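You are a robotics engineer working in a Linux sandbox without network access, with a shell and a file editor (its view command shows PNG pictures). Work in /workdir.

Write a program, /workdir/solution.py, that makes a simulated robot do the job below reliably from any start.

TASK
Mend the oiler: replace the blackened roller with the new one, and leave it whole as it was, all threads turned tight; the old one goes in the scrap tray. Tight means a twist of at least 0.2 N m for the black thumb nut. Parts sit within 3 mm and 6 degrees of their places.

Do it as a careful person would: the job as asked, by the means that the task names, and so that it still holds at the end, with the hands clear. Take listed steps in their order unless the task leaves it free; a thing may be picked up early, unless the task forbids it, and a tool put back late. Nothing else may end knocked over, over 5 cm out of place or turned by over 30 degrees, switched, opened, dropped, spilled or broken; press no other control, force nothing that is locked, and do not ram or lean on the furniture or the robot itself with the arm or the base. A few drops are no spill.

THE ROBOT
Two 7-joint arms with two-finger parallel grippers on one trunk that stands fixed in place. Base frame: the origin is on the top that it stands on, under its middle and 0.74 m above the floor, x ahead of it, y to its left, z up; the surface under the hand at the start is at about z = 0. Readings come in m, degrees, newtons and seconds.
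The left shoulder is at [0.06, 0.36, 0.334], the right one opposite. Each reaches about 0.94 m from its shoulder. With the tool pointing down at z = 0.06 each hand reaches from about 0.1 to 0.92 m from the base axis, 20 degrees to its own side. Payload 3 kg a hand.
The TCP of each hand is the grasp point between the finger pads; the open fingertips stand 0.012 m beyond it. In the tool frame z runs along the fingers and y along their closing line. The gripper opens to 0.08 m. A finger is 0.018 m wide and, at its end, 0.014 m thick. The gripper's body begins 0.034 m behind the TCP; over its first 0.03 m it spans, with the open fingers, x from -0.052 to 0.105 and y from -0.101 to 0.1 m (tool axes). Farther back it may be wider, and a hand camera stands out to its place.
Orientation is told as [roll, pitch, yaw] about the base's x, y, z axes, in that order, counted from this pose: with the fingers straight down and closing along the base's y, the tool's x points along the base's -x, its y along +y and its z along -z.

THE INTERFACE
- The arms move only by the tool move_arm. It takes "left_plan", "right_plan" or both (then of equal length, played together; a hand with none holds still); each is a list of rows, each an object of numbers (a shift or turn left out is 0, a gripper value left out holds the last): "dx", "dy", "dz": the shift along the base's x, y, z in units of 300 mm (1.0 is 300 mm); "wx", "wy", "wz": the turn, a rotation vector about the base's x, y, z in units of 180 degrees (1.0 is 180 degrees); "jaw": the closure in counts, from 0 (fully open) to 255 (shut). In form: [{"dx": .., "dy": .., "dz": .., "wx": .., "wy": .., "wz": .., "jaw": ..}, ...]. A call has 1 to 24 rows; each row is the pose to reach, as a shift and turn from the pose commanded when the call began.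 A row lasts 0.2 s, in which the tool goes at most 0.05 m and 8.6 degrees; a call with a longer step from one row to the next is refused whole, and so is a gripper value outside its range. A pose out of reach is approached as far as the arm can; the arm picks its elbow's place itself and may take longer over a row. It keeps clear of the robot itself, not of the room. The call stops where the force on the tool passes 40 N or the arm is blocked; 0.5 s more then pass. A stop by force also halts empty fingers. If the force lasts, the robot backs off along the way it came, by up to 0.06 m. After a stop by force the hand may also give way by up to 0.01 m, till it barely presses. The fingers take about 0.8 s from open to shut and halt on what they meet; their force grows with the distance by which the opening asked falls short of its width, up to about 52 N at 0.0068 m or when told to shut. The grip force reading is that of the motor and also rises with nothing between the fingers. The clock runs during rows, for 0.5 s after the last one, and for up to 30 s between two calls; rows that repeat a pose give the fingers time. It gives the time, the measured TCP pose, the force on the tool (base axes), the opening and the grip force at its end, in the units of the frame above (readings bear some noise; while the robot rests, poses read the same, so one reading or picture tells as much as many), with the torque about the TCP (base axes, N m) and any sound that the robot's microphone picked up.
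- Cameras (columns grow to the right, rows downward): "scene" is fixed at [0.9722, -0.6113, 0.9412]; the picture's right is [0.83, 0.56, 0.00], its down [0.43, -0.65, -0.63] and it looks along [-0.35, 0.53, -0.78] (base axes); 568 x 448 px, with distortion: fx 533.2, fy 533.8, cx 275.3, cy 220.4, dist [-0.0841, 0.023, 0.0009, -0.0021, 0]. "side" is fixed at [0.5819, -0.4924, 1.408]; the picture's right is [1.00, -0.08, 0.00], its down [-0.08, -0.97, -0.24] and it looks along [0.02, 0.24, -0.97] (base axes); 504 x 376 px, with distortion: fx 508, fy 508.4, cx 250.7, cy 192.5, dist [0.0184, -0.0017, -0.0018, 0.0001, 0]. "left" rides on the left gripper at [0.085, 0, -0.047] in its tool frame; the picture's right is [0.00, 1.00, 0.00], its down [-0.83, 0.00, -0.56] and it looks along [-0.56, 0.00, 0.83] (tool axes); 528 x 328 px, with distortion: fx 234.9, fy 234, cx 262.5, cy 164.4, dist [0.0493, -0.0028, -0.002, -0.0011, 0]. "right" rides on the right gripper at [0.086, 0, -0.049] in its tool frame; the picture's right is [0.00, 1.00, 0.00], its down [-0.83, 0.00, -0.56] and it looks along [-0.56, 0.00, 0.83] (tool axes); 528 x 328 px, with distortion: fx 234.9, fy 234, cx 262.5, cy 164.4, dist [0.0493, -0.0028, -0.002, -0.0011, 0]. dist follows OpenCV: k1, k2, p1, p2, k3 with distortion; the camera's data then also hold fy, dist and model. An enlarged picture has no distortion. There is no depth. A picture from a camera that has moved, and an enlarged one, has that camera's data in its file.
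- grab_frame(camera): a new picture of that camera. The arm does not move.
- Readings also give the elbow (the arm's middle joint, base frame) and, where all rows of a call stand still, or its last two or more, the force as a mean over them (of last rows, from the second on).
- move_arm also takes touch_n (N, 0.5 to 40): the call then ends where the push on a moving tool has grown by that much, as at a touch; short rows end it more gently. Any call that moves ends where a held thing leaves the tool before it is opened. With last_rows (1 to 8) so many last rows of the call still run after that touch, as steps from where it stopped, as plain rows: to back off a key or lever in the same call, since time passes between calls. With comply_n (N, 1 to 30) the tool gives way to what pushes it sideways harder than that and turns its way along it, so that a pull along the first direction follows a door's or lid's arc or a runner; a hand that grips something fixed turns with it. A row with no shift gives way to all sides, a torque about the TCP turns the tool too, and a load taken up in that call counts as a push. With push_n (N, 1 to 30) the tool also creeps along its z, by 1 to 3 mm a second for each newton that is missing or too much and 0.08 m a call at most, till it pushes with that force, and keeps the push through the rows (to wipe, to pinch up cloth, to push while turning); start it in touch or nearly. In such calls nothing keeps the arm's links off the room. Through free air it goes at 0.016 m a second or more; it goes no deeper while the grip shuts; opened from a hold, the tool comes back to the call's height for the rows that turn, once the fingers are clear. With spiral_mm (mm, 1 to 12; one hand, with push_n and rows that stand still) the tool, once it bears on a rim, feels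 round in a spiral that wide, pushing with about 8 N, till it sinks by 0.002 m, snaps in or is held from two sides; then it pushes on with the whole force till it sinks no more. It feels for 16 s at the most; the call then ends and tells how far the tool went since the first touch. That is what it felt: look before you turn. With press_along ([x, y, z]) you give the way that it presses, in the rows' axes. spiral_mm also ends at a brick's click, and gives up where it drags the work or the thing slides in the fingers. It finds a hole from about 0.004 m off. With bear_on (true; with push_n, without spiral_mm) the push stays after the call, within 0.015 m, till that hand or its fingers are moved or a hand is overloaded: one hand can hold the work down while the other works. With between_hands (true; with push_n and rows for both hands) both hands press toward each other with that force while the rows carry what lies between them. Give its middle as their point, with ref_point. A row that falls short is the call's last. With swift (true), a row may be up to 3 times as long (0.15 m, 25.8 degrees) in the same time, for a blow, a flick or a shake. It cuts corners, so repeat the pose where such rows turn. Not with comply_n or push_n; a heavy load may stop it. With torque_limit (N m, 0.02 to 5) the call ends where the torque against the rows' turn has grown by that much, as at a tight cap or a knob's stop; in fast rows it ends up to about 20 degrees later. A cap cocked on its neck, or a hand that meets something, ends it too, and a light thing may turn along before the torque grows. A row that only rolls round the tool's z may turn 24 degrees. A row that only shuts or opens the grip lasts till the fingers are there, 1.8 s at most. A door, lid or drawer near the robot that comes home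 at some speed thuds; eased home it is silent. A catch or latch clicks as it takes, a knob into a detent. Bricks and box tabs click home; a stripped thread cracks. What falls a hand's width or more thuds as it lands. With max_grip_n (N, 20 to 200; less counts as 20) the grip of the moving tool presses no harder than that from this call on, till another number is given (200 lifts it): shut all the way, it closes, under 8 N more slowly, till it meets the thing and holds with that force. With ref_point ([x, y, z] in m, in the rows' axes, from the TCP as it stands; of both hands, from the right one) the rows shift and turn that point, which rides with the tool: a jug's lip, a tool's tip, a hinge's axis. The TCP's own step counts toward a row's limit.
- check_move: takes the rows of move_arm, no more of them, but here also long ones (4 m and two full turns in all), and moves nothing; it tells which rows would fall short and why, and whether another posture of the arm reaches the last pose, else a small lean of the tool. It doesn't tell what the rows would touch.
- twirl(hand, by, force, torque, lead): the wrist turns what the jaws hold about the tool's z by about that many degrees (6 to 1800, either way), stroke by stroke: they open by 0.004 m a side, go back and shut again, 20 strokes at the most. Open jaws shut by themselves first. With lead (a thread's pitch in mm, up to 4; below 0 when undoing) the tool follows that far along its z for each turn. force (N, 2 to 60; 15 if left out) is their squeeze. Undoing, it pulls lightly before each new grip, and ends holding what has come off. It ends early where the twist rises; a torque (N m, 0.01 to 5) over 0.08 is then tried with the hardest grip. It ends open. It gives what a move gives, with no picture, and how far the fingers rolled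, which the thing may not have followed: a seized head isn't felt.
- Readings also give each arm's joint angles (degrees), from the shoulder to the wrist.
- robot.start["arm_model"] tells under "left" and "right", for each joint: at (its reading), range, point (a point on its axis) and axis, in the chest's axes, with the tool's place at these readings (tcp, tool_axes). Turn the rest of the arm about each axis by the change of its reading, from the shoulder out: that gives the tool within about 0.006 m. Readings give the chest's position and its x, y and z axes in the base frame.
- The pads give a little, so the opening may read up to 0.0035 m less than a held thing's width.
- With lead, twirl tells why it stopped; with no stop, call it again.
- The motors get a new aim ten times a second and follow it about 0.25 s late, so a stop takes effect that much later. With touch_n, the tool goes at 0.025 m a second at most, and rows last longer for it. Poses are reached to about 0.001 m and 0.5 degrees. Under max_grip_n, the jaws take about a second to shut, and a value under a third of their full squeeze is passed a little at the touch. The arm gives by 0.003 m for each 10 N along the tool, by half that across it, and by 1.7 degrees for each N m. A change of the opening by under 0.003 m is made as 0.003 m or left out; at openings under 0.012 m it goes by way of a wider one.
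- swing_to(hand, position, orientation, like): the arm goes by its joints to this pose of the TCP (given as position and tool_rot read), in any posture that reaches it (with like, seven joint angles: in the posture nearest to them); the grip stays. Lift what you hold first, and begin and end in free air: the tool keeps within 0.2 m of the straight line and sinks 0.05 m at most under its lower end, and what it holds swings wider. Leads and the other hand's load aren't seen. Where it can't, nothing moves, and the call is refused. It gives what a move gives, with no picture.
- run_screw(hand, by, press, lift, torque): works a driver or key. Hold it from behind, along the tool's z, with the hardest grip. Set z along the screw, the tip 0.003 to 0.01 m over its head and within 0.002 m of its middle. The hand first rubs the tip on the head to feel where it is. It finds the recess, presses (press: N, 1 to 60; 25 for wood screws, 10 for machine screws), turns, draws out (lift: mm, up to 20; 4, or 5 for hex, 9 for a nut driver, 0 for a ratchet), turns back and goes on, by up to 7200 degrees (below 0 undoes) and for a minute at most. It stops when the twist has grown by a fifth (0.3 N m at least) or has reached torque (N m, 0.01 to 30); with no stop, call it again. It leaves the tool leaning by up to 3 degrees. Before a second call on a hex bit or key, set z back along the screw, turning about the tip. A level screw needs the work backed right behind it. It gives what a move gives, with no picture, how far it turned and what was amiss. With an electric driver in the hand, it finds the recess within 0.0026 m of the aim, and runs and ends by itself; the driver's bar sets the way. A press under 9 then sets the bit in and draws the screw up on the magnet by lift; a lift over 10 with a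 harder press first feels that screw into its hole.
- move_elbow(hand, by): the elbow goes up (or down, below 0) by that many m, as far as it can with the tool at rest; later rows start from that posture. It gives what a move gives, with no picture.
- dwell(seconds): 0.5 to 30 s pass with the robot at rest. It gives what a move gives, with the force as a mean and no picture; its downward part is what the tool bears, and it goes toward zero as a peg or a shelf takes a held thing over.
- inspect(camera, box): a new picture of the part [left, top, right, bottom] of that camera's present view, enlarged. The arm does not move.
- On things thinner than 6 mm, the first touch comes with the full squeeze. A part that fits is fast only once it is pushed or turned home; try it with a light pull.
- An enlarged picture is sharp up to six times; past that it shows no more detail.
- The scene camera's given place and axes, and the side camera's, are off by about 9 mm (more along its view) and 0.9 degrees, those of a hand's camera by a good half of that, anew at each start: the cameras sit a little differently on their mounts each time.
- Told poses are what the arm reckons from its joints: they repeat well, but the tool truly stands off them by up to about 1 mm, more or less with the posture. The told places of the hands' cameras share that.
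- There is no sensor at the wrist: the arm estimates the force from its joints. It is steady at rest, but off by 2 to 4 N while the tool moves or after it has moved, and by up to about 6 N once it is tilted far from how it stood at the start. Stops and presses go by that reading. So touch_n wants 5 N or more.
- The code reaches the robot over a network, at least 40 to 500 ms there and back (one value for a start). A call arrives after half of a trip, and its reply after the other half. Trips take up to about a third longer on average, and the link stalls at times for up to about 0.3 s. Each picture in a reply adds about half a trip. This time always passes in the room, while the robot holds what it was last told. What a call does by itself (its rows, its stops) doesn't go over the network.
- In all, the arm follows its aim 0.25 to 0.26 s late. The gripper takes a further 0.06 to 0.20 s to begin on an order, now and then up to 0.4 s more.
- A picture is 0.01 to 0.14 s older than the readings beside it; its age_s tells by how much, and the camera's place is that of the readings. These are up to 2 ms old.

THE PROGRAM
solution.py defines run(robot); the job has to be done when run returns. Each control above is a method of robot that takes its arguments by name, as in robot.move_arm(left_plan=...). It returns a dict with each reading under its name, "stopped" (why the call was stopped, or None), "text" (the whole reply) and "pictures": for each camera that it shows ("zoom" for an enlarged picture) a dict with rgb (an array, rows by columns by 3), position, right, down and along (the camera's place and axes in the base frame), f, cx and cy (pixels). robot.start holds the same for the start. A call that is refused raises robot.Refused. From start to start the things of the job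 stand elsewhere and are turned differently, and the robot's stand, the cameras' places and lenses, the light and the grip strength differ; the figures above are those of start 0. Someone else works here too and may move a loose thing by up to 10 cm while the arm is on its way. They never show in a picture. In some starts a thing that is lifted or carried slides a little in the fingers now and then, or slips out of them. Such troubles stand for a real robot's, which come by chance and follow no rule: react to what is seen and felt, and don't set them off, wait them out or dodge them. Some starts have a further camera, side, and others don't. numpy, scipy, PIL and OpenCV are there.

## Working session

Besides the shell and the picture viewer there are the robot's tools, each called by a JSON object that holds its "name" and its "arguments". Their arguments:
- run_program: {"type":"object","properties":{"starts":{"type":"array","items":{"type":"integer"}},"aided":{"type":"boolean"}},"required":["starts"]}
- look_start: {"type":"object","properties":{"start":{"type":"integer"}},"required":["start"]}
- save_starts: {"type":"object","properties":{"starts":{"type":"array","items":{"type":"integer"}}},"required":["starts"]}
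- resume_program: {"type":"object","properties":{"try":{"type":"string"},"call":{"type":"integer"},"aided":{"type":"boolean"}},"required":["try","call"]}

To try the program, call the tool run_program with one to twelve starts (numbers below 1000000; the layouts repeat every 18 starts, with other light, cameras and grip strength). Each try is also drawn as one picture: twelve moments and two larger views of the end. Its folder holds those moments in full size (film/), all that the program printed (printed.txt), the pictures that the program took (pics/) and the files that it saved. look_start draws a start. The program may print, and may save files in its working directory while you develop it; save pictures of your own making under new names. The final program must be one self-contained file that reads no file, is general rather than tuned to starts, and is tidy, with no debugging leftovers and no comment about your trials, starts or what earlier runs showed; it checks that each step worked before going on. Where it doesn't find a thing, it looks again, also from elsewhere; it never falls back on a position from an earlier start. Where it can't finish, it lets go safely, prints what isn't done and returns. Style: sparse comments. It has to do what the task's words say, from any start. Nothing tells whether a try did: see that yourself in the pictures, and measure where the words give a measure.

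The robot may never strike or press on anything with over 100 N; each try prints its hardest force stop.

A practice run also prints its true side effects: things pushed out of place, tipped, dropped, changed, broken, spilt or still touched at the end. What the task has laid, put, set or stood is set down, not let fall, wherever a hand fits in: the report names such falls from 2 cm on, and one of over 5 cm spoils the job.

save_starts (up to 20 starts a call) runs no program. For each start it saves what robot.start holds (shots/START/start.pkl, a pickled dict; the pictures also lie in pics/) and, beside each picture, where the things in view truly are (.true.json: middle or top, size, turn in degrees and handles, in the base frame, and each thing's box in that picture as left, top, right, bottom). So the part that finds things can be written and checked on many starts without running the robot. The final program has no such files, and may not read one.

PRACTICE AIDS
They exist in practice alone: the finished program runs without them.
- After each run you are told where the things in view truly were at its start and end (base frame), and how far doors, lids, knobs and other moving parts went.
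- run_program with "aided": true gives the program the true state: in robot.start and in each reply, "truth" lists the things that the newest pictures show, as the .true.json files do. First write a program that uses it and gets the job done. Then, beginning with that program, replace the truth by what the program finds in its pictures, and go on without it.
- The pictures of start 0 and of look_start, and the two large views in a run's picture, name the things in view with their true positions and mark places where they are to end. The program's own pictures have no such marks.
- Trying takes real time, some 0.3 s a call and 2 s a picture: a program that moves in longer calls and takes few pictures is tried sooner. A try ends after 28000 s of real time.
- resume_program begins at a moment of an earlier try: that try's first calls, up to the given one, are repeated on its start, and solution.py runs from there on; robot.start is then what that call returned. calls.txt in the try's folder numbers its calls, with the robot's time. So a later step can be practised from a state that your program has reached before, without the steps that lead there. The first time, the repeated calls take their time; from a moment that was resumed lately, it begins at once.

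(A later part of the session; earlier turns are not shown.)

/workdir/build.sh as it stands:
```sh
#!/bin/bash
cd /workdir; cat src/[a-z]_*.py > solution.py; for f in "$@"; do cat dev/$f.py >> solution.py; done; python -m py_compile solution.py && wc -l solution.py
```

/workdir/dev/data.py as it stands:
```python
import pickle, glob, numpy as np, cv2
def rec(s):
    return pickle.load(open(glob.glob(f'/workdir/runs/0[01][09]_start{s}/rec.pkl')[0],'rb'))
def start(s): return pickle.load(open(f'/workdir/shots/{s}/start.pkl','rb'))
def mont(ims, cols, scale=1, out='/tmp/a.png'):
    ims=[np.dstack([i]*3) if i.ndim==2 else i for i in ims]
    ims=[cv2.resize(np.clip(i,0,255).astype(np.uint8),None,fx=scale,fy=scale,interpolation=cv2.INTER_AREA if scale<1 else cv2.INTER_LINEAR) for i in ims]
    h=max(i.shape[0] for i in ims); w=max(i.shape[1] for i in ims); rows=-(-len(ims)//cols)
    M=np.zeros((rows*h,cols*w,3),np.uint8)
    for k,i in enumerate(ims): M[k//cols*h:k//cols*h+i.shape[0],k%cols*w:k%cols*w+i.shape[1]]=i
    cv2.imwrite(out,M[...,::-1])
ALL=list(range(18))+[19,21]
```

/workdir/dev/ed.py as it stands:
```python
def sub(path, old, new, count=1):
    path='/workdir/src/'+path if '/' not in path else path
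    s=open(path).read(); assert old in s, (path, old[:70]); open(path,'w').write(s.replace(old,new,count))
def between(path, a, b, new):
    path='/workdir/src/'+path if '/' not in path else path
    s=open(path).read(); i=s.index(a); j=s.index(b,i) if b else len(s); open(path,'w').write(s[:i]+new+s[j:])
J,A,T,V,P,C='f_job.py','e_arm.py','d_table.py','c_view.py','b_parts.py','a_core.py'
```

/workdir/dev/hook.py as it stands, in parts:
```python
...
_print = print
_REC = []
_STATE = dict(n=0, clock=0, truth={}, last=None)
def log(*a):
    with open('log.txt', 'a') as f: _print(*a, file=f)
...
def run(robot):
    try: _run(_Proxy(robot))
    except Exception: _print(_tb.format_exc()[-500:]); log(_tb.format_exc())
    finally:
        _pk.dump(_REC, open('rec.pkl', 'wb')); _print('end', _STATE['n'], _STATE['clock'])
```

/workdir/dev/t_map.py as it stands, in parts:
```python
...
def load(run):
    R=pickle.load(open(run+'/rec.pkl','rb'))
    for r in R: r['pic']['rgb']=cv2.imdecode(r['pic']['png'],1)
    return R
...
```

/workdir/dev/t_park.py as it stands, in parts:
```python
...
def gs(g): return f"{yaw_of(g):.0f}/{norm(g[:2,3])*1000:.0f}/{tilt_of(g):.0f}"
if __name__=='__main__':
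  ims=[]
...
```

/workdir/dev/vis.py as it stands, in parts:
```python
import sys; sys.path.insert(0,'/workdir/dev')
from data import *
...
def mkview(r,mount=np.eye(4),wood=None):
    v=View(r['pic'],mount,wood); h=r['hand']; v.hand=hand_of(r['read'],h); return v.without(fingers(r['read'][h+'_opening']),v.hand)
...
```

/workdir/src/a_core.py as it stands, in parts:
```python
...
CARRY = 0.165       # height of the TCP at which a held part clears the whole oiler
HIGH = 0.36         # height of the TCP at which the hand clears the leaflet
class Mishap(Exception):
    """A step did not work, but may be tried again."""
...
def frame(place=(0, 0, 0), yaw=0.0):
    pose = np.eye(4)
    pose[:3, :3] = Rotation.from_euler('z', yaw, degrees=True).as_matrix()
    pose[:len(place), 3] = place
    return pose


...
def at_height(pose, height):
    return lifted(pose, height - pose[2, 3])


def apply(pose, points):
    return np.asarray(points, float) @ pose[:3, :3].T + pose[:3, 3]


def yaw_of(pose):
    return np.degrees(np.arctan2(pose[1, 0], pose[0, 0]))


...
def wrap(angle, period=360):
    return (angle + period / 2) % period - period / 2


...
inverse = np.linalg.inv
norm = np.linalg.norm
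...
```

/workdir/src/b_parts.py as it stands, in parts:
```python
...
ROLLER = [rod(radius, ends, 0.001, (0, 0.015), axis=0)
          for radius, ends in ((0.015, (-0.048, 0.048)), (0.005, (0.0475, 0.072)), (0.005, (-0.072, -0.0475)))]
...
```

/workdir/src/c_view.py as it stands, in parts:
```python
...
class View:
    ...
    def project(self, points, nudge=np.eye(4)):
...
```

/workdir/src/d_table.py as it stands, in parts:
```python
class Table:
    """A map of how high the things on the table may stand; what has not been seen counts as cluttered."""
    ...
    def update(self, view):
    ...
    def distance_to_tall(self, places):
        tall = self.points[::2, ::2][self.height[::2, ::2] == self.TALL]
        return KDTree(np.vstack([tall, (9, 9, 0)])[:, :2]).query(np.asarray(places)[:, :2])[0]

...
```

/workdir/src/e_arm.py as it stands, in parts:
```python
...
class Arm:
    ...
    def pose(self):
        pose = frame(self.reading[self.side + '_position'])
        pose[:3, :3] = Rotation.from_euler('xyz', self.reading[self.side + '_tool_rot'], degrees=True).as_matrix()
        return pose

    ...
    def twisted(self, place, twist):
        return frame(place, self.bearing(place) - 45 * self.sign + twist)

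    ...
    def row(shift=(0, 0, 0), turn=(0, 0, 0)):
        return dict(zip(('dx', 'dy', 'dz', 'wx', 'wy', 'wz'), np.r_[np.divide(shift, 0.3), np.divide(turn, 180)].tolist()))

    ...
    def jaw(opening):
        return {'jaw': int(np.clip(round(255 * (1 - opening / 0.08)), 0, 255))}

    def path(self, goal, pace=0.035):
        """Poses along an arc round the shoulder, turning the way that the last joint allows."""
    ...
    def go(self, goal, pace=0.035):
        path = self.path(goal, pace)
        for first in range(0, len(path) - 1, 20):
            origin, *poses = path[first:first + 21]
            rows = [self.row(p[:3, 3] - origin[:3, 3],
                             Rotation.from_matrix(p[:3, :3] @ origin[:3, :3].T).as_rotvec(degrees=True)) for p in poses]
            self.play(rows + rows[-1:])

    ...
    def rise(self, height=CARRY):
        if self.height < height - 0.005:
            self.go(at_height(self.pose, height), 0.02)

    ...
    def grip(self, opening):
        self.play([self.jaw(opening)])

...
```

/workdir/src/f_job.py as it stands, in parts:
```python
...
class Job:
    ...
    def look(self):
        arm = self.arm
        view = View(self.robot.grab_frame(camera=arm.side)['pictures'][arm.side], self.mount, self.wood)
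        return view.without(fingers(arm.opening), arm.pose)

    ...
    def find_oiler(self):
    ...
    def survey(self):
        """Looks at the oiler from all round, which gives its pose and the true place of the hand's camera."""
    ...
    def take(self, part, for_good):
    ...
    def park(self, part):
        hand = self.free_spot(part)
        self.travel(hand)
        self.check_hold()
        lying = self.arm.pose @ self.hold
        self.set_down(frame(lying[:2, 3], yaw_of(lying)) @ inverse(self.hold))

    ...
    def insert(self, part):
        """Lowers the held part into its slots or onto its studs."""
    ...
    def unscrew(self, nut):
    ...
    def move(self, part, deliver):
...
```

View /tmp/a.png

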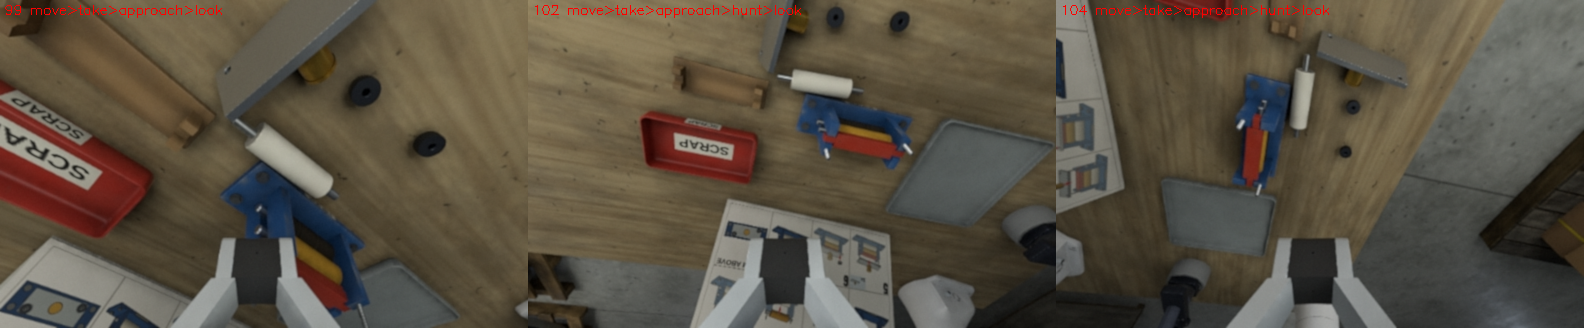

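```bash
cd /workdir; python - <<'E'
import sys; sys.path.insert(0,'dev')
from ed import *
between(J,'    def work(self):','def run(','''    def steps(self):
        return ([(part, self.park) for part in (*self.nuts, self.bridge, self.wick, self.upper)] + [(self.old, self.scrap)]
                + [(part, self.insert) for part in (self.new, self.upper, self.wick, self.bridge)]
                + [(nut, self.screw) for nut in self.nuts[::-1]])

    def work(self):
        self.find_oiler()
        self.survey()
        for part, deliver in self.steps():
            self.move(part, deliver)
        self.arm.rise(0.3)


''')
E
cat >> dev/hook.py <<'E'
_move = Job.move
def _dump(s, name):
    d = {k: v for k, v in s.__dict__.items() if k in ('oiler', 'wood', 'mount', 'snags', 'hold')}
    _pk.dump(dict(d=d, side=s.arm.side, held=s.held and s.held.name, height=s.table.height.astype(np.float16), parts={p.name: (p.pose, p.seat) for p in s.parts}), open(name, 'wb'))
def _move2(s, part, deliver):
    k = [(p, d.__name__) for p, d in s.steps()].index((part, deliver.__name__))
    log('STEP', k, part.name, deliver.__name__, 'call', _STATE['n']); _dump(s, f'state{k}.pkl')
    try: return _move(s, part, deliver)
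    except Failure: _dump(s, 'stateF.pkl'); raise
Job.move = _move2
def _load(s, path):
    S = _pk.load(open(path, 'rb')); s.__dict__.update(S['d']); s.arm = s.arms[S['side']]; s.table = Table(s.oiler[:2, 3])
    h = S['height'].astype(float); s.table.height = np.where(h > 0.2, Table.TALL, np.where(h > 0, Table.CLUTTER, 0))
    for p in s.parts:
        p.pose, p.seat = S['parts'][p.name]
        if p.name == S['held']: s.held = p
E
cat > dev/inject.py <<'E'
# ======== drop injection
_play = Arm.play
_DROP = dict(left=None)
def _play2(s, rows, **o):
    J = _STATE['job']
    if _DROP['left'] is not None and J.held is not None and 'dx' in rows[0] and 'touch_n' not in o:
        pts = np.array([[0, 0, 0]] + [[r.get(k, 0) * 0.3 for k in ('dx', 'dy', 'dz')] for r in rows])
        L = np.cumsum(norm(np.diff(pts, axis=0), axis=1))
        if L[-1] > _DROP['left']:
            k = int(np.argmax(L > _DROP['left'])); _DROP['left'] = None
            rows = [dict(r, **(s.jaw(J.held.width + 0.008) if i >= k else {})) for i, r in enumerate(rows[:k + 4])]
            _play(s, rows, **o); _play(s, [s.row()] * 3); s.grip(0); log('DROPPED', J.held.name, 'row', k)
            raise Mishap('the held thing left the tool (injected)')
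        _DROP['left'] -= L[-1]
    return _play(s, rows, **o)
Arm.play = _play2
E
cat > dev/x_drops.py <<'E'
def _work(s):
    s.find_oiler(); s.survey()
    rng = np.random.default_rng(int(abs(s.mount[0, 3]) * 1e7))
    for part in (*s.nuts, s.bridge, s.wick, s.upper, s.old):
        L = _DROP['left'] = rng.uniform(0.03, 0.11) + (0.04 if part.shape is ROLLER else 0.02 if part is s.wick else 0)
        try:
            s.unscrew(part) if part in s.nuts else s.take(part, False)
            s.arm.go(at_height(s.arm.twisted(s.oiler[:3, 3] + (rng.uniform(-0.1, 0.1), 0.2 * s.arm.sign, 0), s.arm.twist(s.arm.pose)), CARRY))
        except Mishap as m:
            if 'left the tool' not in str(m): _print('X', part.name, str(m)[:60]); return
        s.held = None; s.arm.grip(0.08); s.arm.rise(HIGH)
        key = {'yellow roller': 'yellow upper', 'wick bar': 'wick'}.get(part.name, 'nut' if 'nut' in part.name else part.name)
        seen = []
        for height in (HIGH, 0.21):
            centre = s.oiler[:2, 3] if height == HIGH else np.array(t['centre'][:2])
            out = centre - s.arm.shoulder[:2]; centre = s.arm.shoulder[:2] + out * np.clip(norm(out), 0.34, 0.74) / norm(out)
            if height < HIGH and s.table.distance_to_tall([centre])[0] < 0.08: break
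            for twist in (135, 45, -45, -135)[::1 if height == HIGH else -1]:
                s.arm.go(s.arm.twisted((*centre, height), twist)); s.look(); _REC[-1]['tag'] = f'drop/{part.name}/{height}'
                seen += [t for t in _STATE['now'] if key in t['name'] and 'centre' in t]
            known = [q.pose[:2, 3] for q in s.nuts if q is not part] if part in s.nuts else []
            seen = [t for t in seen if all(norm(k - t['centre'][:2]) > 0.006 for k in known)]
            if not seen: _print('X', part.name, 'unseen'); return
            t = seen[-1]
        rel = apply(inverse(s.oiler), t['centre']) * 1000
        log('DROP', part.name, round(L * 1000), rel.round().astype(int).tolist(), 'yaw', round(wrap(t['yaw'] - yaw_of(s.oiler))), 'tilt', t['tilt'], t.get('foot_top_z'))
        for r in _REC:
            if r['tag'].startswith(f'drop/{part.name}/'): r['target'] = t
        part.pose = frame(t['centre'][:2], t['yaw'])
        if abs(rel[0]) < 80 and abs(rel[1]) < 40 and rel[2] > 25:
            if part in s.nuts or part is s.bridge or abs(rel[2] - part.seat[2, 3] * 1000) < 20:
                part.pose = frame(t['centre'][:2] + [t['centre'][2] - t['size'][2] / 2], t['yaw'])
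                if part is s.bridge: part.pose = frame(t['centre'][:2] + [part.pose[2, 3]], yaw_of(s.oiler))
                try:
                    s.take(part, False); s.park(part)
                except (Mishap, Failure) as m: _print('X', part.name, str(m)[:60]); return
            else: return
Job.work = _work
E
./build.sh hook inject x_drops
```

```text
1144 solution.py
```

{"name": "run_program", "arguments": {"starts": [38,39,40,41,42,43,44,45,46,47,50,55], "aided": true}}

```text
start 38: the program ran to its end; ended at 477 s after 263 calls; force stops 0; side effects: none; picture: runs/014_start38/film.png
truly, at the start (base frame, m): new roller middle [0.607, -0.323, 0.015], turned 15.0 degrees; yellow upper roller middle [0.5, -0.145, 0.06], turned 0.0 degrees; oiler bridge middle [0.5, -0.145, 0.115], turned 0.0 degrees; black thumb nut middle [0.443, -0.163, 0.107], turned 0.0 degrees; black thumb nut middle [0.557, -0.127, 0.107], turned 0.0 degrees; blackened roller middle [0.5, -0.145, 0.03], turned 0.0 degrees; scrap tray top [0.765, -0.03, 0.004], turned 0.0 degrees; oiler leaflet middle [0.595, 0.244, 0.133], turned 13.0 degrees; wooden roller rest middle [0.696, -0.276, 0.016], turned -4.0 degrees; scrap tray middle [0.765, -0.03, 0.015], turned 0.0 degrees
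truly, at the end (base frame, m): new roller middle [0.607, -0.323, 0.015], turned 15.0 degrees; yellow upper roller middle [0.495, -0.262, 0.015], turned -28.0 degrees; red wick bar middle [0.695, -0.176, 0.008], turned -45.0 degrees; oiler bridge middle [0.464, -0.291, 0.02], turned 7.0 degrees; black thumb nut middle [0.375, -0.267, 0.007], turned -91.0 degrees; black thumb nut middle [0.547, -0.212, 0.013], turned 9.0 degrees; blackened roller middle [0.516, 0.005, 0.015], turned -90.0 degrees; scrap tray top [0.765, -0.03, 0.004], turned 0.0 degrees; oiler leaflet middle [0.595, 0.244, 0.133], turned 13.0 degrees; scrap tray middle [0.765, -0.03, 0.015], turned 0.0 degrees; grey parts tray middle [0.235, -0.075, 0.008], turned 0.0 degrees; wooden roller rest middle [0.696, -0.276, 0.016], turned -4.0 degrees
end 263 477.0

start 39: the program ran to its end; ended at 368 s after 180 calls; force stops 0; side effects: none; picture: runs/014_start39/film.png
truly, at the start (base frame, m): new roller middle [0.351, 0.293, 0.015], turned 75.0 degrees; yellow upper roller middle [0.6, 0.145, 0.06], turned -180.0 degrees; red wick bar middle [0.6, 0.145, 0.082], turned -180.0 degrees; oiler bridge middle [0.6, 0.145, 0.115], turned 180.0 degrees; black thumb nut middle [0.657, 0.163, 0.107], turned -180.0 degrees; black thumb nut middle [0.543, 0.127, 0.107], turned -180.0 degrees; blackened roller middle [0.6, 0.145, 0.03], turned -180.0 degrees; scrap tray top [0.419, 0.05, 0.004], turned -178.0 degrees; wooden roller rest middle [0.447, 0.318, 0.016], turned -150.0 degrees; oiler leaflet middle [0.608, -0.196, 0.133], turned 170.0 degrees; scrap tray middle [0.419, 0.05, 0.015], turned -178.0 degrees
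truly, at the end (base frame, m): new roller middle [0.351, 0.293, 0.015], turned 75.0 degrees; yellow upper roller middle [0.6, 0.145, 0.06], turned -180.0 degrees; red wick bar middle [0.599, 0.15, 0.097], turned 174.0 degrees; oiler bridge middle [0.655, 0.39, 0.023], turned 177.0 degrees; black thumb nut middle [0.681, 0.248, 0.007], turned 96.0 degrees; black thumb nut middle [0.481, 0.234, 0.007], turned 121.0 degrees; blackened roller middle [0.6, 0.145, 0.03], turned -180.0 degrees; scrap tray top [0.419, 0.05, 0.004], turned -178.0 degrees; scrap tray middle [0.419, 0.05, 0.015], turned -178.0 degrees; wooden roller rest middle [0.447, 0.318, 0.016], turned -150.0 degrees; grey parts tray middle [0.865, 0.075, 0.008], turned -180.0 degrees; oiler leaflet middle [0.608, -0.196, 0.133], turned 170.0 degrees
end 180 367.4

start 40: the program ran to its end; ended at 555 s after 279 calls; force stops 0; side effects: wj oiler old is still touched; picture: runs/014_start40/film.png
truly, at the start (base frame, m): new roller middle [0.56, -0.07, 0.015], turned -165.0 degrees; yellow upper roller middle [0.6, -0.145, 0.06], turned 0.0 degrees; oiler bridge middle [0.6, -0.145, 0.115], turned 0.0 degrees; black thumb nut middle [0.543, -0.163, 0.107], turned 0.0 degrees; black thumb nut middle [0.657, -0.127, 0.107], turned 0.0 degrees; blackened roller middle [0.6, -0.145, 0.03], turned 0.0 degrees; scrap tray top [0.865, -0.03, 0.004], turned 0.0 degrees; oiler leaflet middle [0.475, 0.226, 0.133], turned -10.0 degrees; grey parts tray middle [0.335, -0.075, 0.008], turned 0.0 degrees
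truly, at the end (base frame, m): new roller middle [0.56, -0.07, 0.015], turned -165.0 degrees; yellow upper roller middle [0.675, -0.339, 0.015], turned -180.0 degrees; red wick bar middle [0.498, -0.309, 0.008], turned -44.0 degrees; oiler bridge middle [0.628, -0.233, 0.031], turned -2.0 degrees; black thumb nut middle [0.573, -0.235, 0.008], turned 14.0 degrees; black thumb nut middle [0.798, -0.22, 0.013], turned 69.0 degrees; blackened roller middle [0.736, -0.264, 0.023], turned -180.0 degrees; scrap tray top [0.865, -0.03, 0.004], turned 0.0 degrees; wooden roller rest middle [0.84, -0.16, 0.016], turned 0.0 degrees; scrap tray middle [0.865, -0.03, 0.015], turned 0.0 degrees; grey parts tray middle [0.335, -0.075, 0.008], turned 0.0 degrees
X blackened roller the blackened roller met something on its way down
end 279 554.7

start 41: the program ran to its end; ended at 654 s after 292 calls; force stops 0; side effects: none; picture: runs/014_start41/film.png
truly, at the start (base frame, m): new roller middle [0.641, -0.248, 0.015], turned 148.0 degrees; yellow upper roller middle [0.5, -0.145, 0.06], turned 0.0 degrees; red wick bar middle [0.5, -0.145, 0.082], turned 0.0 degrees; oiler bridge middle [0.5, -0.145, 0.115], turned 0.0 degrees; black thumb nut middle [0.443, -0.163, 0.107], turned 0.0 degrees; black thumb nut middle [0.557, -0.127, 0.107], turned 0.0 degrees; blackened roller middle [0.5, -0.145, 0.03], turned 0.0 degrees; scrap tray top [0.765, -0.03, 0.004], turned 0.0 degrees; oiler leaflet middle [0.395, 0.24, 0.133], turned 9.0 degrees; scrap tray middle [0.765, -0.03, 0.015], turned 0.0 degrees
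truly, at the end (base frame, m): new roller middle [0.641, -0.248, 0.015], turned 148.0 degrees; yellow upper roller middle [0.696, -0.369, 0.015], turned -180.0 degrees; red wick bar middle [0.546, 0.006, 0.008], turned 0.0 degrees; oiler bridge middle [0.506, -0.34, 0.034], turned -7.0 degrees; black thumb nut middle [0.442, -0.207, 0.007], turned -93.0 degrees; black thumb nut middle [0.475, -0.347, 0.007], turned -14.0 degrees; blackened roller middle [0.426, -0.009, 0.015], turned -45.0 degrees; scrap tray top [0.765, -0.03, 0.004], turned 0.0 degrees; grey parts tray middle [0.235, -0.075, 0.008], turned 0.0 degrees; oiler leaflet middle [0.395, 0.24, 0.133], turned 9.0 degrees; scrap tray middle [0.765, -0.03, 0.015], turned 0.0 degrees; wooden roller rest middle [0.74, -0.16, 0.016], turned 0.0 degrees
end 292 653.7

start 42: the program ran to its end; ended at 558 s after 281 calls; force stops 0; side effects: none; picture: runs/014_start42/film.png
truly, at the start (base frame, m): new roller middle [0.582, -0.203, 0.015], turned 5.0 degrees; yellow upper roller middle [0.5, -0.145, 0.06], turned 0.0 degrees; red wick bar middle [0.5, -0.145, 0.082], turned 0.0 degrees; oiler bridge middle [0.5, -0.145, 0.115], turned 0.0 degrees; black thumb nut middle [0.443, -0.163, 0.107], turned 0.0 degrees; black thumb nut middle [0.557, -0.127, 0.107], turned 0.0 degrees; blackened roller middle [0.5, -0.145, 0.03], turned 0.0 degrees; scrap tray top [0.765, -0.03, 0.004], turned 0.0 degrees; oiler leaflet middle [0.505, 0.209, 0.133], turned -4.0 degrees; scrap tray middle [0.765, -0.03, 0.015], turned 0.0 degrees
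truly, at the end (base frame, m): new roller middle [0.582, -0.203, 0.015], turned 5.0 degrees; yellow upper roller middle [0.412, -0.325, 0.015], turned -90.0 degrees; red wick bar middle [0.531, -0.316, 0.012], turned 73.0 degrees; oiler bridge middle [0.726, -0.31, 0.023], turned 25.0 degrees; black thumb nut middle [0.662, -0.262, 0.013], turned 166.0 degrees; black thumb nut middle [0.486, -0.294, 0.007], turned 8.0 degrees; blackened roller middle [0.592, -0.31, 0.015], turned -90.0 degrees; scrap tray top [0.765, -0.03, 0.004], turned 0.0 degrees; wooden roller rest middle [0.74, -0.16, 0.016], turned 0.0 degrees; scrap tray middle [0.765, -0.03, 0.015], turned 0.0 degrees
end 281 558.3

start 43: the program ran to its end; ended at 132 s after 56 calls; force stops 0; side effects: none; picture: runs/014_start43/film.png
truly, at the start (base frame, m): new roller middle [0.677, -0.231, 0.015], turned -145.0 degrees; yellow upper roller middle [0.6, -0.145, 0.06], turned 0.0 degrees; red wick bar middle [0.6, -0.145, 0.082], turned 0.0 degrees; oiler bridge middle [0.6, -0.145, 0.115], turned 0.0 degrees; black thumb nut middle [0.543, -0.163, 0.107], turned 0.0 degrees; black thumb nut middle [0.657, -0.127, 0.107], turned 0.0 degrees; blackened roller middle [0.6, -0.145, 0.03], turned 0.0 degrees; scrap tray top [0.865, -0.03, 0.004], turned 0.0 degrees; oiler leaflet middle [0.662, 0.199, 0.133], turned 10.0 degrees; grey parts tray middle [0.335, -0.075, 0.008], turned 0.0 degrees
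truly, at the end (base frame, m): 
X first thumb nut unseen
end 56 131.7

start 44: the program ran to its end; ended at 462 s after 197 calls; force stops 0; side effects: none; picture: runs/014_start44/film.png
truly, at the start (base frame, m): new roller middle [0.581, -0.211, 0.015], turned -11.0 degrees; yellow upper roller middle [0.55, -0.145, 0.06], turned 0.0 degrees; red wick bar middle [0.55, -0.145, 0.082], turned 0.0 degrees; oiler bridge middle [0.55, -0.145, 0.115], turned 0.0 degrees; black thumb nut middle [0.493, -0.163, 0.107], turned 0.0 degrees; black thumb nut middle [0.607, -0.127, 0.107], turned 0.0 degrees; blackened roller middle [0.55, -0.145, 0.03], turned 0.0 degrees; scrap tray top [0.815, -0.03, 0.004], turned 0.0 degrees; oiler leaflet middle [0.465, 0.169, 0.133], turned 0.0 degrees; grey parts tray middle [0.285, -0.075, 0.008], turned 0.0 degrees
truly, at the end (base frame, m): new roller middle [0.581, -0.211, 0.015], turned -11.0 degrees; yellow upper roller middle [0.55, -0.145, 0.06], turned 0.0 degrees; red wick bar middle [0.55, -0.145, 0.082], turned 0.0 degrees; oiler bridge middle [0.575, -0.184, 0.044], turned -11.0 degrees; black thumb nut middle [0.5, -0.216, 0.007], turned -78.0 degrees; black thumb nut middle [0.551, -0.296, 0.007], turned -82.0 degrees; blackened roller middle [0.55, -0.145, 0.03], turned 0.0 degrees; scrap tray top [0.815, -0.03, 0.004], turned 0.0 degrees
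X bridge the bridge was not found
end 197 461.1

start 45: the program ran to its end; ended at 202 s after 91 calls; force stops 0; side effects: none; picture: runs/014_start45/film.png
truly, at the start (base frame, m): new roller middle [0.575, -0.063, 0.015], turned 143.0 degrees; yellow upper roller middle [0.5, -0.145, 0.06], turned 0.0 degrees; oiler bridge middle [0.5, -0.145, 0.115], turned 0.0 degrees; black thumb nut middle [0.443, -0.163, 0.107], turned 0.0 degrees; black thumb nut middle [0.557, -0.127, 0.107], turned 0.0 degrees; blackened roller middle [0.5, -0.145, 0.03], turned 0.0 degrees; scrap tray top [0.765, -0.03, 0.004], turned 0.0 degrees; oiler leaflet middle [0.518, 0.227, 0.133], turned 11.0 degrees; scrap tray middle [0.765, -0.03, 0.015], turned 0.0 degrees; wooden roller rest middle [0.74, -0.16, 0.016], turned 0.0 degrees
truly, at the end (base frame, m): 
X first thumb nut unseen
end 91 201.4

start 46: the program ran to its end; ended at 466 s after 217 calls; force stops 0; side effects: none; picture: runs/014_start46/film.png
truly, at the start (base frame, m): new roller middle [0.608, -0.248, 0.015], turned -175.0 degrees; yellow upper roller middle [0.5, -0.145, 0.06], turned 0.0 degrees; oiler bridge middle [0.5, -0.145, 0.115], turned 0.0 degrees; black thumb nut middle [0.443, -0.163, 0.107], turned 0.0 degrees; black thumb nut middle [0.557, -0.127, 0.107], turned 0.0 degrees; blackened roller middle [0.5, -0.145, 0.03], turned 0.0 degrees; scrap tray top [0.765, -0.03, 0.004], turned 0.0 degrees; oiler leaflet middle [0.422, 0.22, 0.133], turned 14.0 degrees; scrap tray middle [0.765, -0.03, 0.015], turned 0.0 degrees; wooden roller rest middle [0.74, -0.16, 0.016], turned 0.0 degrees
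truly, at the end (base frame, m): new roller middle [0.608, -0.248, 0.015], turned -175.0 degrees; yellow upper roller middle [0.5, -0.149, 0.077], turned -4.0 degrees; red wick bar middle [0.488, -0.227, 0.008], turned 5.0 degrees; oiler bridge middle [0.392, -0.378, 0.023], turned -35.0 degrees; black thumb nut middle [0.93, -0.277, 0.013], turned 22.0 degrees; black thumb nut middle [0.456, -0.279, 0.007], turned 8.0 degrees; blackened roller middle [0.5, -0.145, 0.03], turned 0.0 degrees; scrap tray top [0.765, -0.03, 0.004], turned 0.0 degrees; wooden roller rest middle [0.74, -0.16, 0.016], turned 0.0 degrees; grey parts tray middle [0.235, -0.075, 0.008], turned 0.0 degrees; scrap tray middle [0.765, -0.03, 0.015], turned 0.0 degrees; oiler leaflet middle [0.422, 0.22, 0.133], turned 14.0 degrees
end 217 465.1

start 47: the program ran to its end; ended at 151 s after 61 calls; force stops 0; side effects: none; picture: runs/014_start47/film.png
truly, at the start (base frame, m): new roller middle [0.727, -0.219, 0.015], turned 24.0 degrees; yellow upper roller middle [0.45, -0.145, 0.06], turned 0.0 degrees; oiler bridge middle [0.45, -0.145, 0.115], turned 0.0 degrees; black thumb nut middle [0.393, -0.163, 0.107], turned 0.0 degrees; black thumb nut middle [0.507, -0.127, 0.107], turned 0.0 degrees; blackened roller middle [0.45, -0.145, 0.03], turned 0.0 degrees; scrap tray top [0.715, -0.03, 0.004], turned 0.0 degrees; oiler leaflet middle [0.333, 0.175, 0.133], turned 2.0 degrees; scrap tray middle [0.715, -0.03, 0.015], turned 0.0 degrees
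truly, at the end (base frame, m): 
X first thumb nut unseen
end 61 150.5

start 50: the program ran to its end; ended at 145 s after 62 calls; force stops 0; side effects: none; picture: runs/014_start50/film.png
truly, at the start (base frame, m): new roller middle [0.578, 0.226, 0.015], turned -126.0 degrees; yellow upper roller middle [0.495, 0.15, 0.06], turned 90.0 degrees; red wick bar middle [0.495, 0.15, 0.082], turned 90.0 degrees; oiler bridge middle [0.495, 0.15, 0.115], turned 90.0 degrees; black thumb nut middle [0.513, 0.093, 0.107], turned 90.0 degrees; black thumb nut middle [0.477, 0.207, 0.107], turned 90.0 degrees; blackened roller middle [0.495, 0.15, 0.03], turned 90.0 degrees; scrap tray top [0.38, 0.415, 0.004], turned 90.0 degrees; scrap tray middle [0.38, 0.415, 0.015], turned 90.0 degrees; wooden roller rest middle [0.51, 0.39, 0.016], turned 90.0 degrees; grey parts tray middle [0.425, -0.115, 0.008], turned 90.0 degrees
truly, at the end (base frame, m): 
X first thumb nut unseen
end 62 145.0

start 55: the program ran to its end; ended at 294 s after 138 calls; force stops 0; side effects: none; picture: runs/014_start55/film.png
truly, at the start (base frame, m): new roller middle [0.371, 0.229, 0.015], turned -165.0 degrees; yellow upper roller middle [0.6, 0.145, 0.06], turned 180.0 degrees; red wick bar middle [0.6, 0.145, 0.082], turned 180.0 degrees; oiler bridge middle [0.6, 0.145, 0.115], turned 180.0 degrees; black thumb nut middle [0.657, 0.163, 0.107], turned 180.0 degrees; black thumb nut middle [0.543, 0.127, 0.107], turned 180.0 degrees; blackened roller middle [0.6, 0.145, 0.03], turned 180.0 degrees; scrap tray top [0.335, 0.03, 0.004], turned 180.0 degrees; oiler leaflet middle [0.517, -0.231, 0.133], turned 174.0 degrees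; wooden roller rest middle [0.36, 0.16, 0.016], turned 180.0 degrees; scrap tray middle [0.335, 0.03, 0.015], turned 180.0 degrees
truly, at the end (base frame, m): new roller middle [0.371, 0.229, 0.015], turned -165.0 degrees; yellow upper roller middle [0.6, 0.145, 0.06], turned 180.0 degrees; oiler bridge middle [0.6, 0.145, 0.115], turned 180.0 degrees; black thumb nut middle [0.666, 0.195, 0.007], turned 88.0 degrees; black thumb nut middle [0.584, 0.264, 0.007], turned 54.0 degrees; blackened roller middle [0.6, 0.145, 0.03], turned 180.0 degrees; scrap tray top [0.335, 0.03, 0.004], turned 180.0 degrees; grey parts tray middle [0.865, 0.075, 0.008], turned 180.0 degrees; wooden roller rest middle [0.36, 0.16, 0.016], turned 180.0 degrees; scrap tray middle [0.335, 0.03, 0.015], turned 180.0 degrees
X second thumb nut the held thing left the tool (injected)
end 138 293.7
```

```bash
cd /workdir; for d in runs/014_start*; do grep -h "^DROP " $d/log.txt | sed "s/^DROP/${d#runs/014_start}/"; done | sed -E 's/(first|second) thumb //' | sort -k2,2 -s; for s in 43 45 47 50; do grep -A3 DROPPED runs/014_start$s/log.txt | grep -o -E "heard.*" | head -1;  grep -B3 DROPPED runs/014_start$s/log.txt | cut -c1-90 | tail -n 3| head -1; done
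```

```text
38 blackened roller 101 [1, 0, 30] yaw -180 tilt 0 [0.015, 0.045]
40 blackened roller 82 [-1, -1, 30] yaw 0 tilt 0 [0.015, 0.045]
41 blackened roller 83 [2, 0, 30] yaw 0 tilt 0 [0.015, 0.045]
42 blackened roller 114 [1, 0, 30] yaw 0 tilt 26 [0.01, 0.05]
38 bridge 90 [34, 142, 20] yaw -175 tilt 112 [-0.014, 0.055]
39 bridge 86 [55, 244, 23] yaw 177 tilt 0 [0.0, 0.046]
40 bridge 107 [27, -89, 31] yaw -2 tilt 7 [0.0, 0.062]
41 bridge 90 [6, -195, 34] yaw -7 tilt 8 [0.0, 0.067]
42 bridge 50 [3, -19, 115] yaw -20 tilt 0 [0.092, 0.138]
44 bridge 95 [25, -39, 44] yaw -11 tilt 31 [0.01, 0.078]
46 bridge 97 [-108, -233, 23] yaw -35 tilt 0 [0.0, 0.046]
38 nut 41 [-36, 49, 7] yaw -175 tilt 0 [0.0, 0.014]
38 nut 60 [125, 122, 7] yaw 89 tilt 180 [0.0, 0.014]
39 nut 41 [-43, 10, 107] yaw -149 tilt 180 [0.1, 0.114]
39 nut 105 [81, 102, 7] yaw 96 tilt 0 [0.0, 0.014]
40 nut 96 [-36, -64, 7] yaw 2 tilt 0 [0.0, 0.014]
40 nut 100 [197, -76, 13] yaw 69 tilt 90 [-0.004, 0.029]
41 nut 48 [-58, -62, 7] yaw -93 tilt 0 [0.0, 0.014]
41 nut 46 [56, -12, 107] yaw -15 tilt 180 [0.1, 0.114]
42 nut 71 [162, -118, 13] yaw 166 tilt 90 [-0.005, 0.03]
42 nut 71 [68, -10, 107] yaw 8 tilt 0 [0.1, 0.114]
44 nut 99 [-50, -71, 7] yaw -78 tilt 0 [0.0, 0.014]
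44 nut 38 [56, 18, 113] yaw 8 tilt 0 [0.106, 0.12]
46 nut 67 [430, -130, 13] yaw 22 tilt 90 [-0.005, 0.03]
46 nut 61 [64, 4, 107] yaw 8 tilt 0 [0.1, 0.114]
55 nut 92 [-29, 21, 107] yaw 99 tilt 0 [0.1, 0.114]
55 nut 97 [58, 18, 113] yaw 98 tilt 0 [0.106, 0.12]
38 wick bar 72 [1, 0, 82] yaw -180 tilt 0 [0.074, 0.09]
39 wick bar 104 [-2, 5, 97] yaw 174 tilt 90 [0.085, 0.109]
40 wick bar 51 [-2, 1, 90] yaw 2 tilt 10 [0.071, 0.108]
41 wick bar 82 [1, 0, 82] yaw 0 tilt 0 [0.074, 0.09]
42 wick bar 118 [31, -171, 12] yaw 73 tilt 90 [0.0, 0.024]
46 wick bar 128 [-12, -82, 8] yaw 5 tilt 180 [0.0, 0.015]
38 yellow roller 146 [5, 117, 15] yaw 152 tilt 180 [0.0, 0.03]
40 yellow roller 92 [-4, -1, 60] yaw 0 tilt 0 [0.045, 0.075]
41 yellow roller 74 [1, 0, 60] yaw 0 tilt 3 [0.044, 0.075]
42 yellow roller 81 [-2, 0, 60] yaw 0 tilt 8 [0.043, 0.077]
46 yellow roller 105 [-1, -4, 77] yaw -4 tilt 22 [0.036, 0.118]
45 114.1 go [0.5505, -0.3152, 0.1651] [-0.1, 0.1, -174.5] F [-0.9, 0.4, -0.6] Tz -0.04 op 
80 184.2 go [0.4258, -0.2907, 0.1649] [0.1, 0.0, -169.6] F [1.1, 0.3, -0.2] Tz -0.04 op 0.
50 130.9 go [0.4886, -0.263, 0.1646] [0.2, 0.1, -167.3] F [-0.1, -0.1, 1.1] Tz 0.18 op 0.0
51 127.9 go [0.5471, 0.2211, 0.1655] [0.0, 0.2, 74.4] F [0.7, -0.9, -0.7] Tz 0.13 op 0.031
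```

```bash
cd /workdir; cat > dev/drops.py <<'E'
import sys; sys.path.insert(0,'/workdir/dev')
from vis import *
def load(run):
    R=pickle.load(open(run+'/rec.pkl','rb'))
    for r in R: r['pic']['rgb']=cv2.imdecode(r['pic']['png'],1)
    return R
def cases(kind, pat='/workdir/runs/014_start*'):
    for run in sorted(_g.glob(pat)):
        R=load(run)
        for name in dict.fromkeys(r['tag'].split('/')[1] for r in R if 'target' in r):
            if kind in name:
                rs=[r for r in R if r['tag'].startswith(f'drop/{name}/') and 'target' in r]
                yield run[-2:], name, rs
import glob as _g
if __name__=='__main__':
    ims=[]; W=int(sys.argv[2]); S=float(sys.argv[3]); idx=list(map(int,sys.argv[4].split(',')))
    for s,name,rs in cases(sys.argv[1]):
        t=rs[0]['target']
        for r in [rs[i] for i in idx if i<len(rs)]:
            v=mkview(r,r['mount'],r['wood']); c=v.project(np.array(t['centre']))
            im=cv2.resize(cv2.getRectSubPix(r['pic']['rgb'],(W,W),tuple(map(float,c))),None,fx=S,fy=S,interpolation=cv2.INTER_CUBIC)
            im=(255*(im/255.)**0.75).astype(np.uint8)
            cv2.putText(im,f"{s} t{t['tilt']}",(2,12),0,0.45,(0,255,0),1); ims.append(im)
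    mont(ims,int(sys.argv[5]))
E
python dev/drops.py nut 50 2.6 4,6,1 12
```

```text
(no output)
```

View /tmp/a.png

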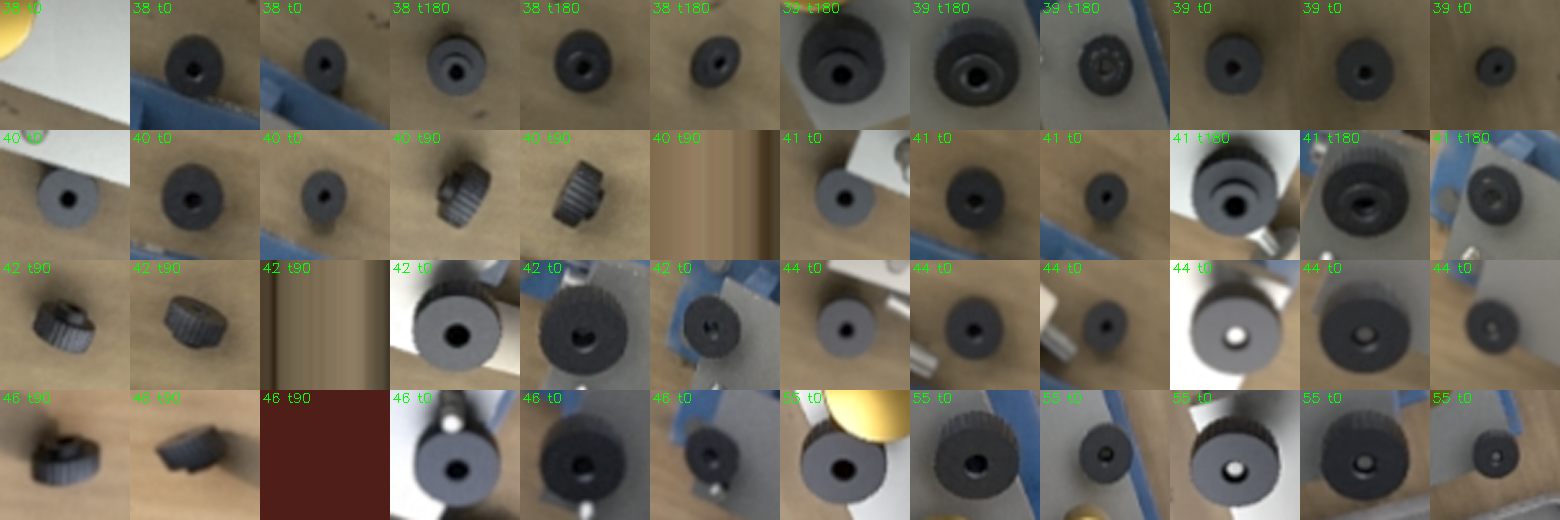

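```bash
cd /workdir; python dev/drops.py bridge 200 1.1 4,6 7; cp /tmp/a.png /tmp/b.png; python dev/drops.py wick 200 1.1 4,6 7; cp /tmp/a.png /tmp/c.png; python - <<'E'
import cv2, numpy as np
cv2.imwrite('/tmp/a.png',np.vstack([cv2.imread('/tmp/b.png'),cv2.imread('/tmp/c.png')]))
E
```

```text
(no output)
```

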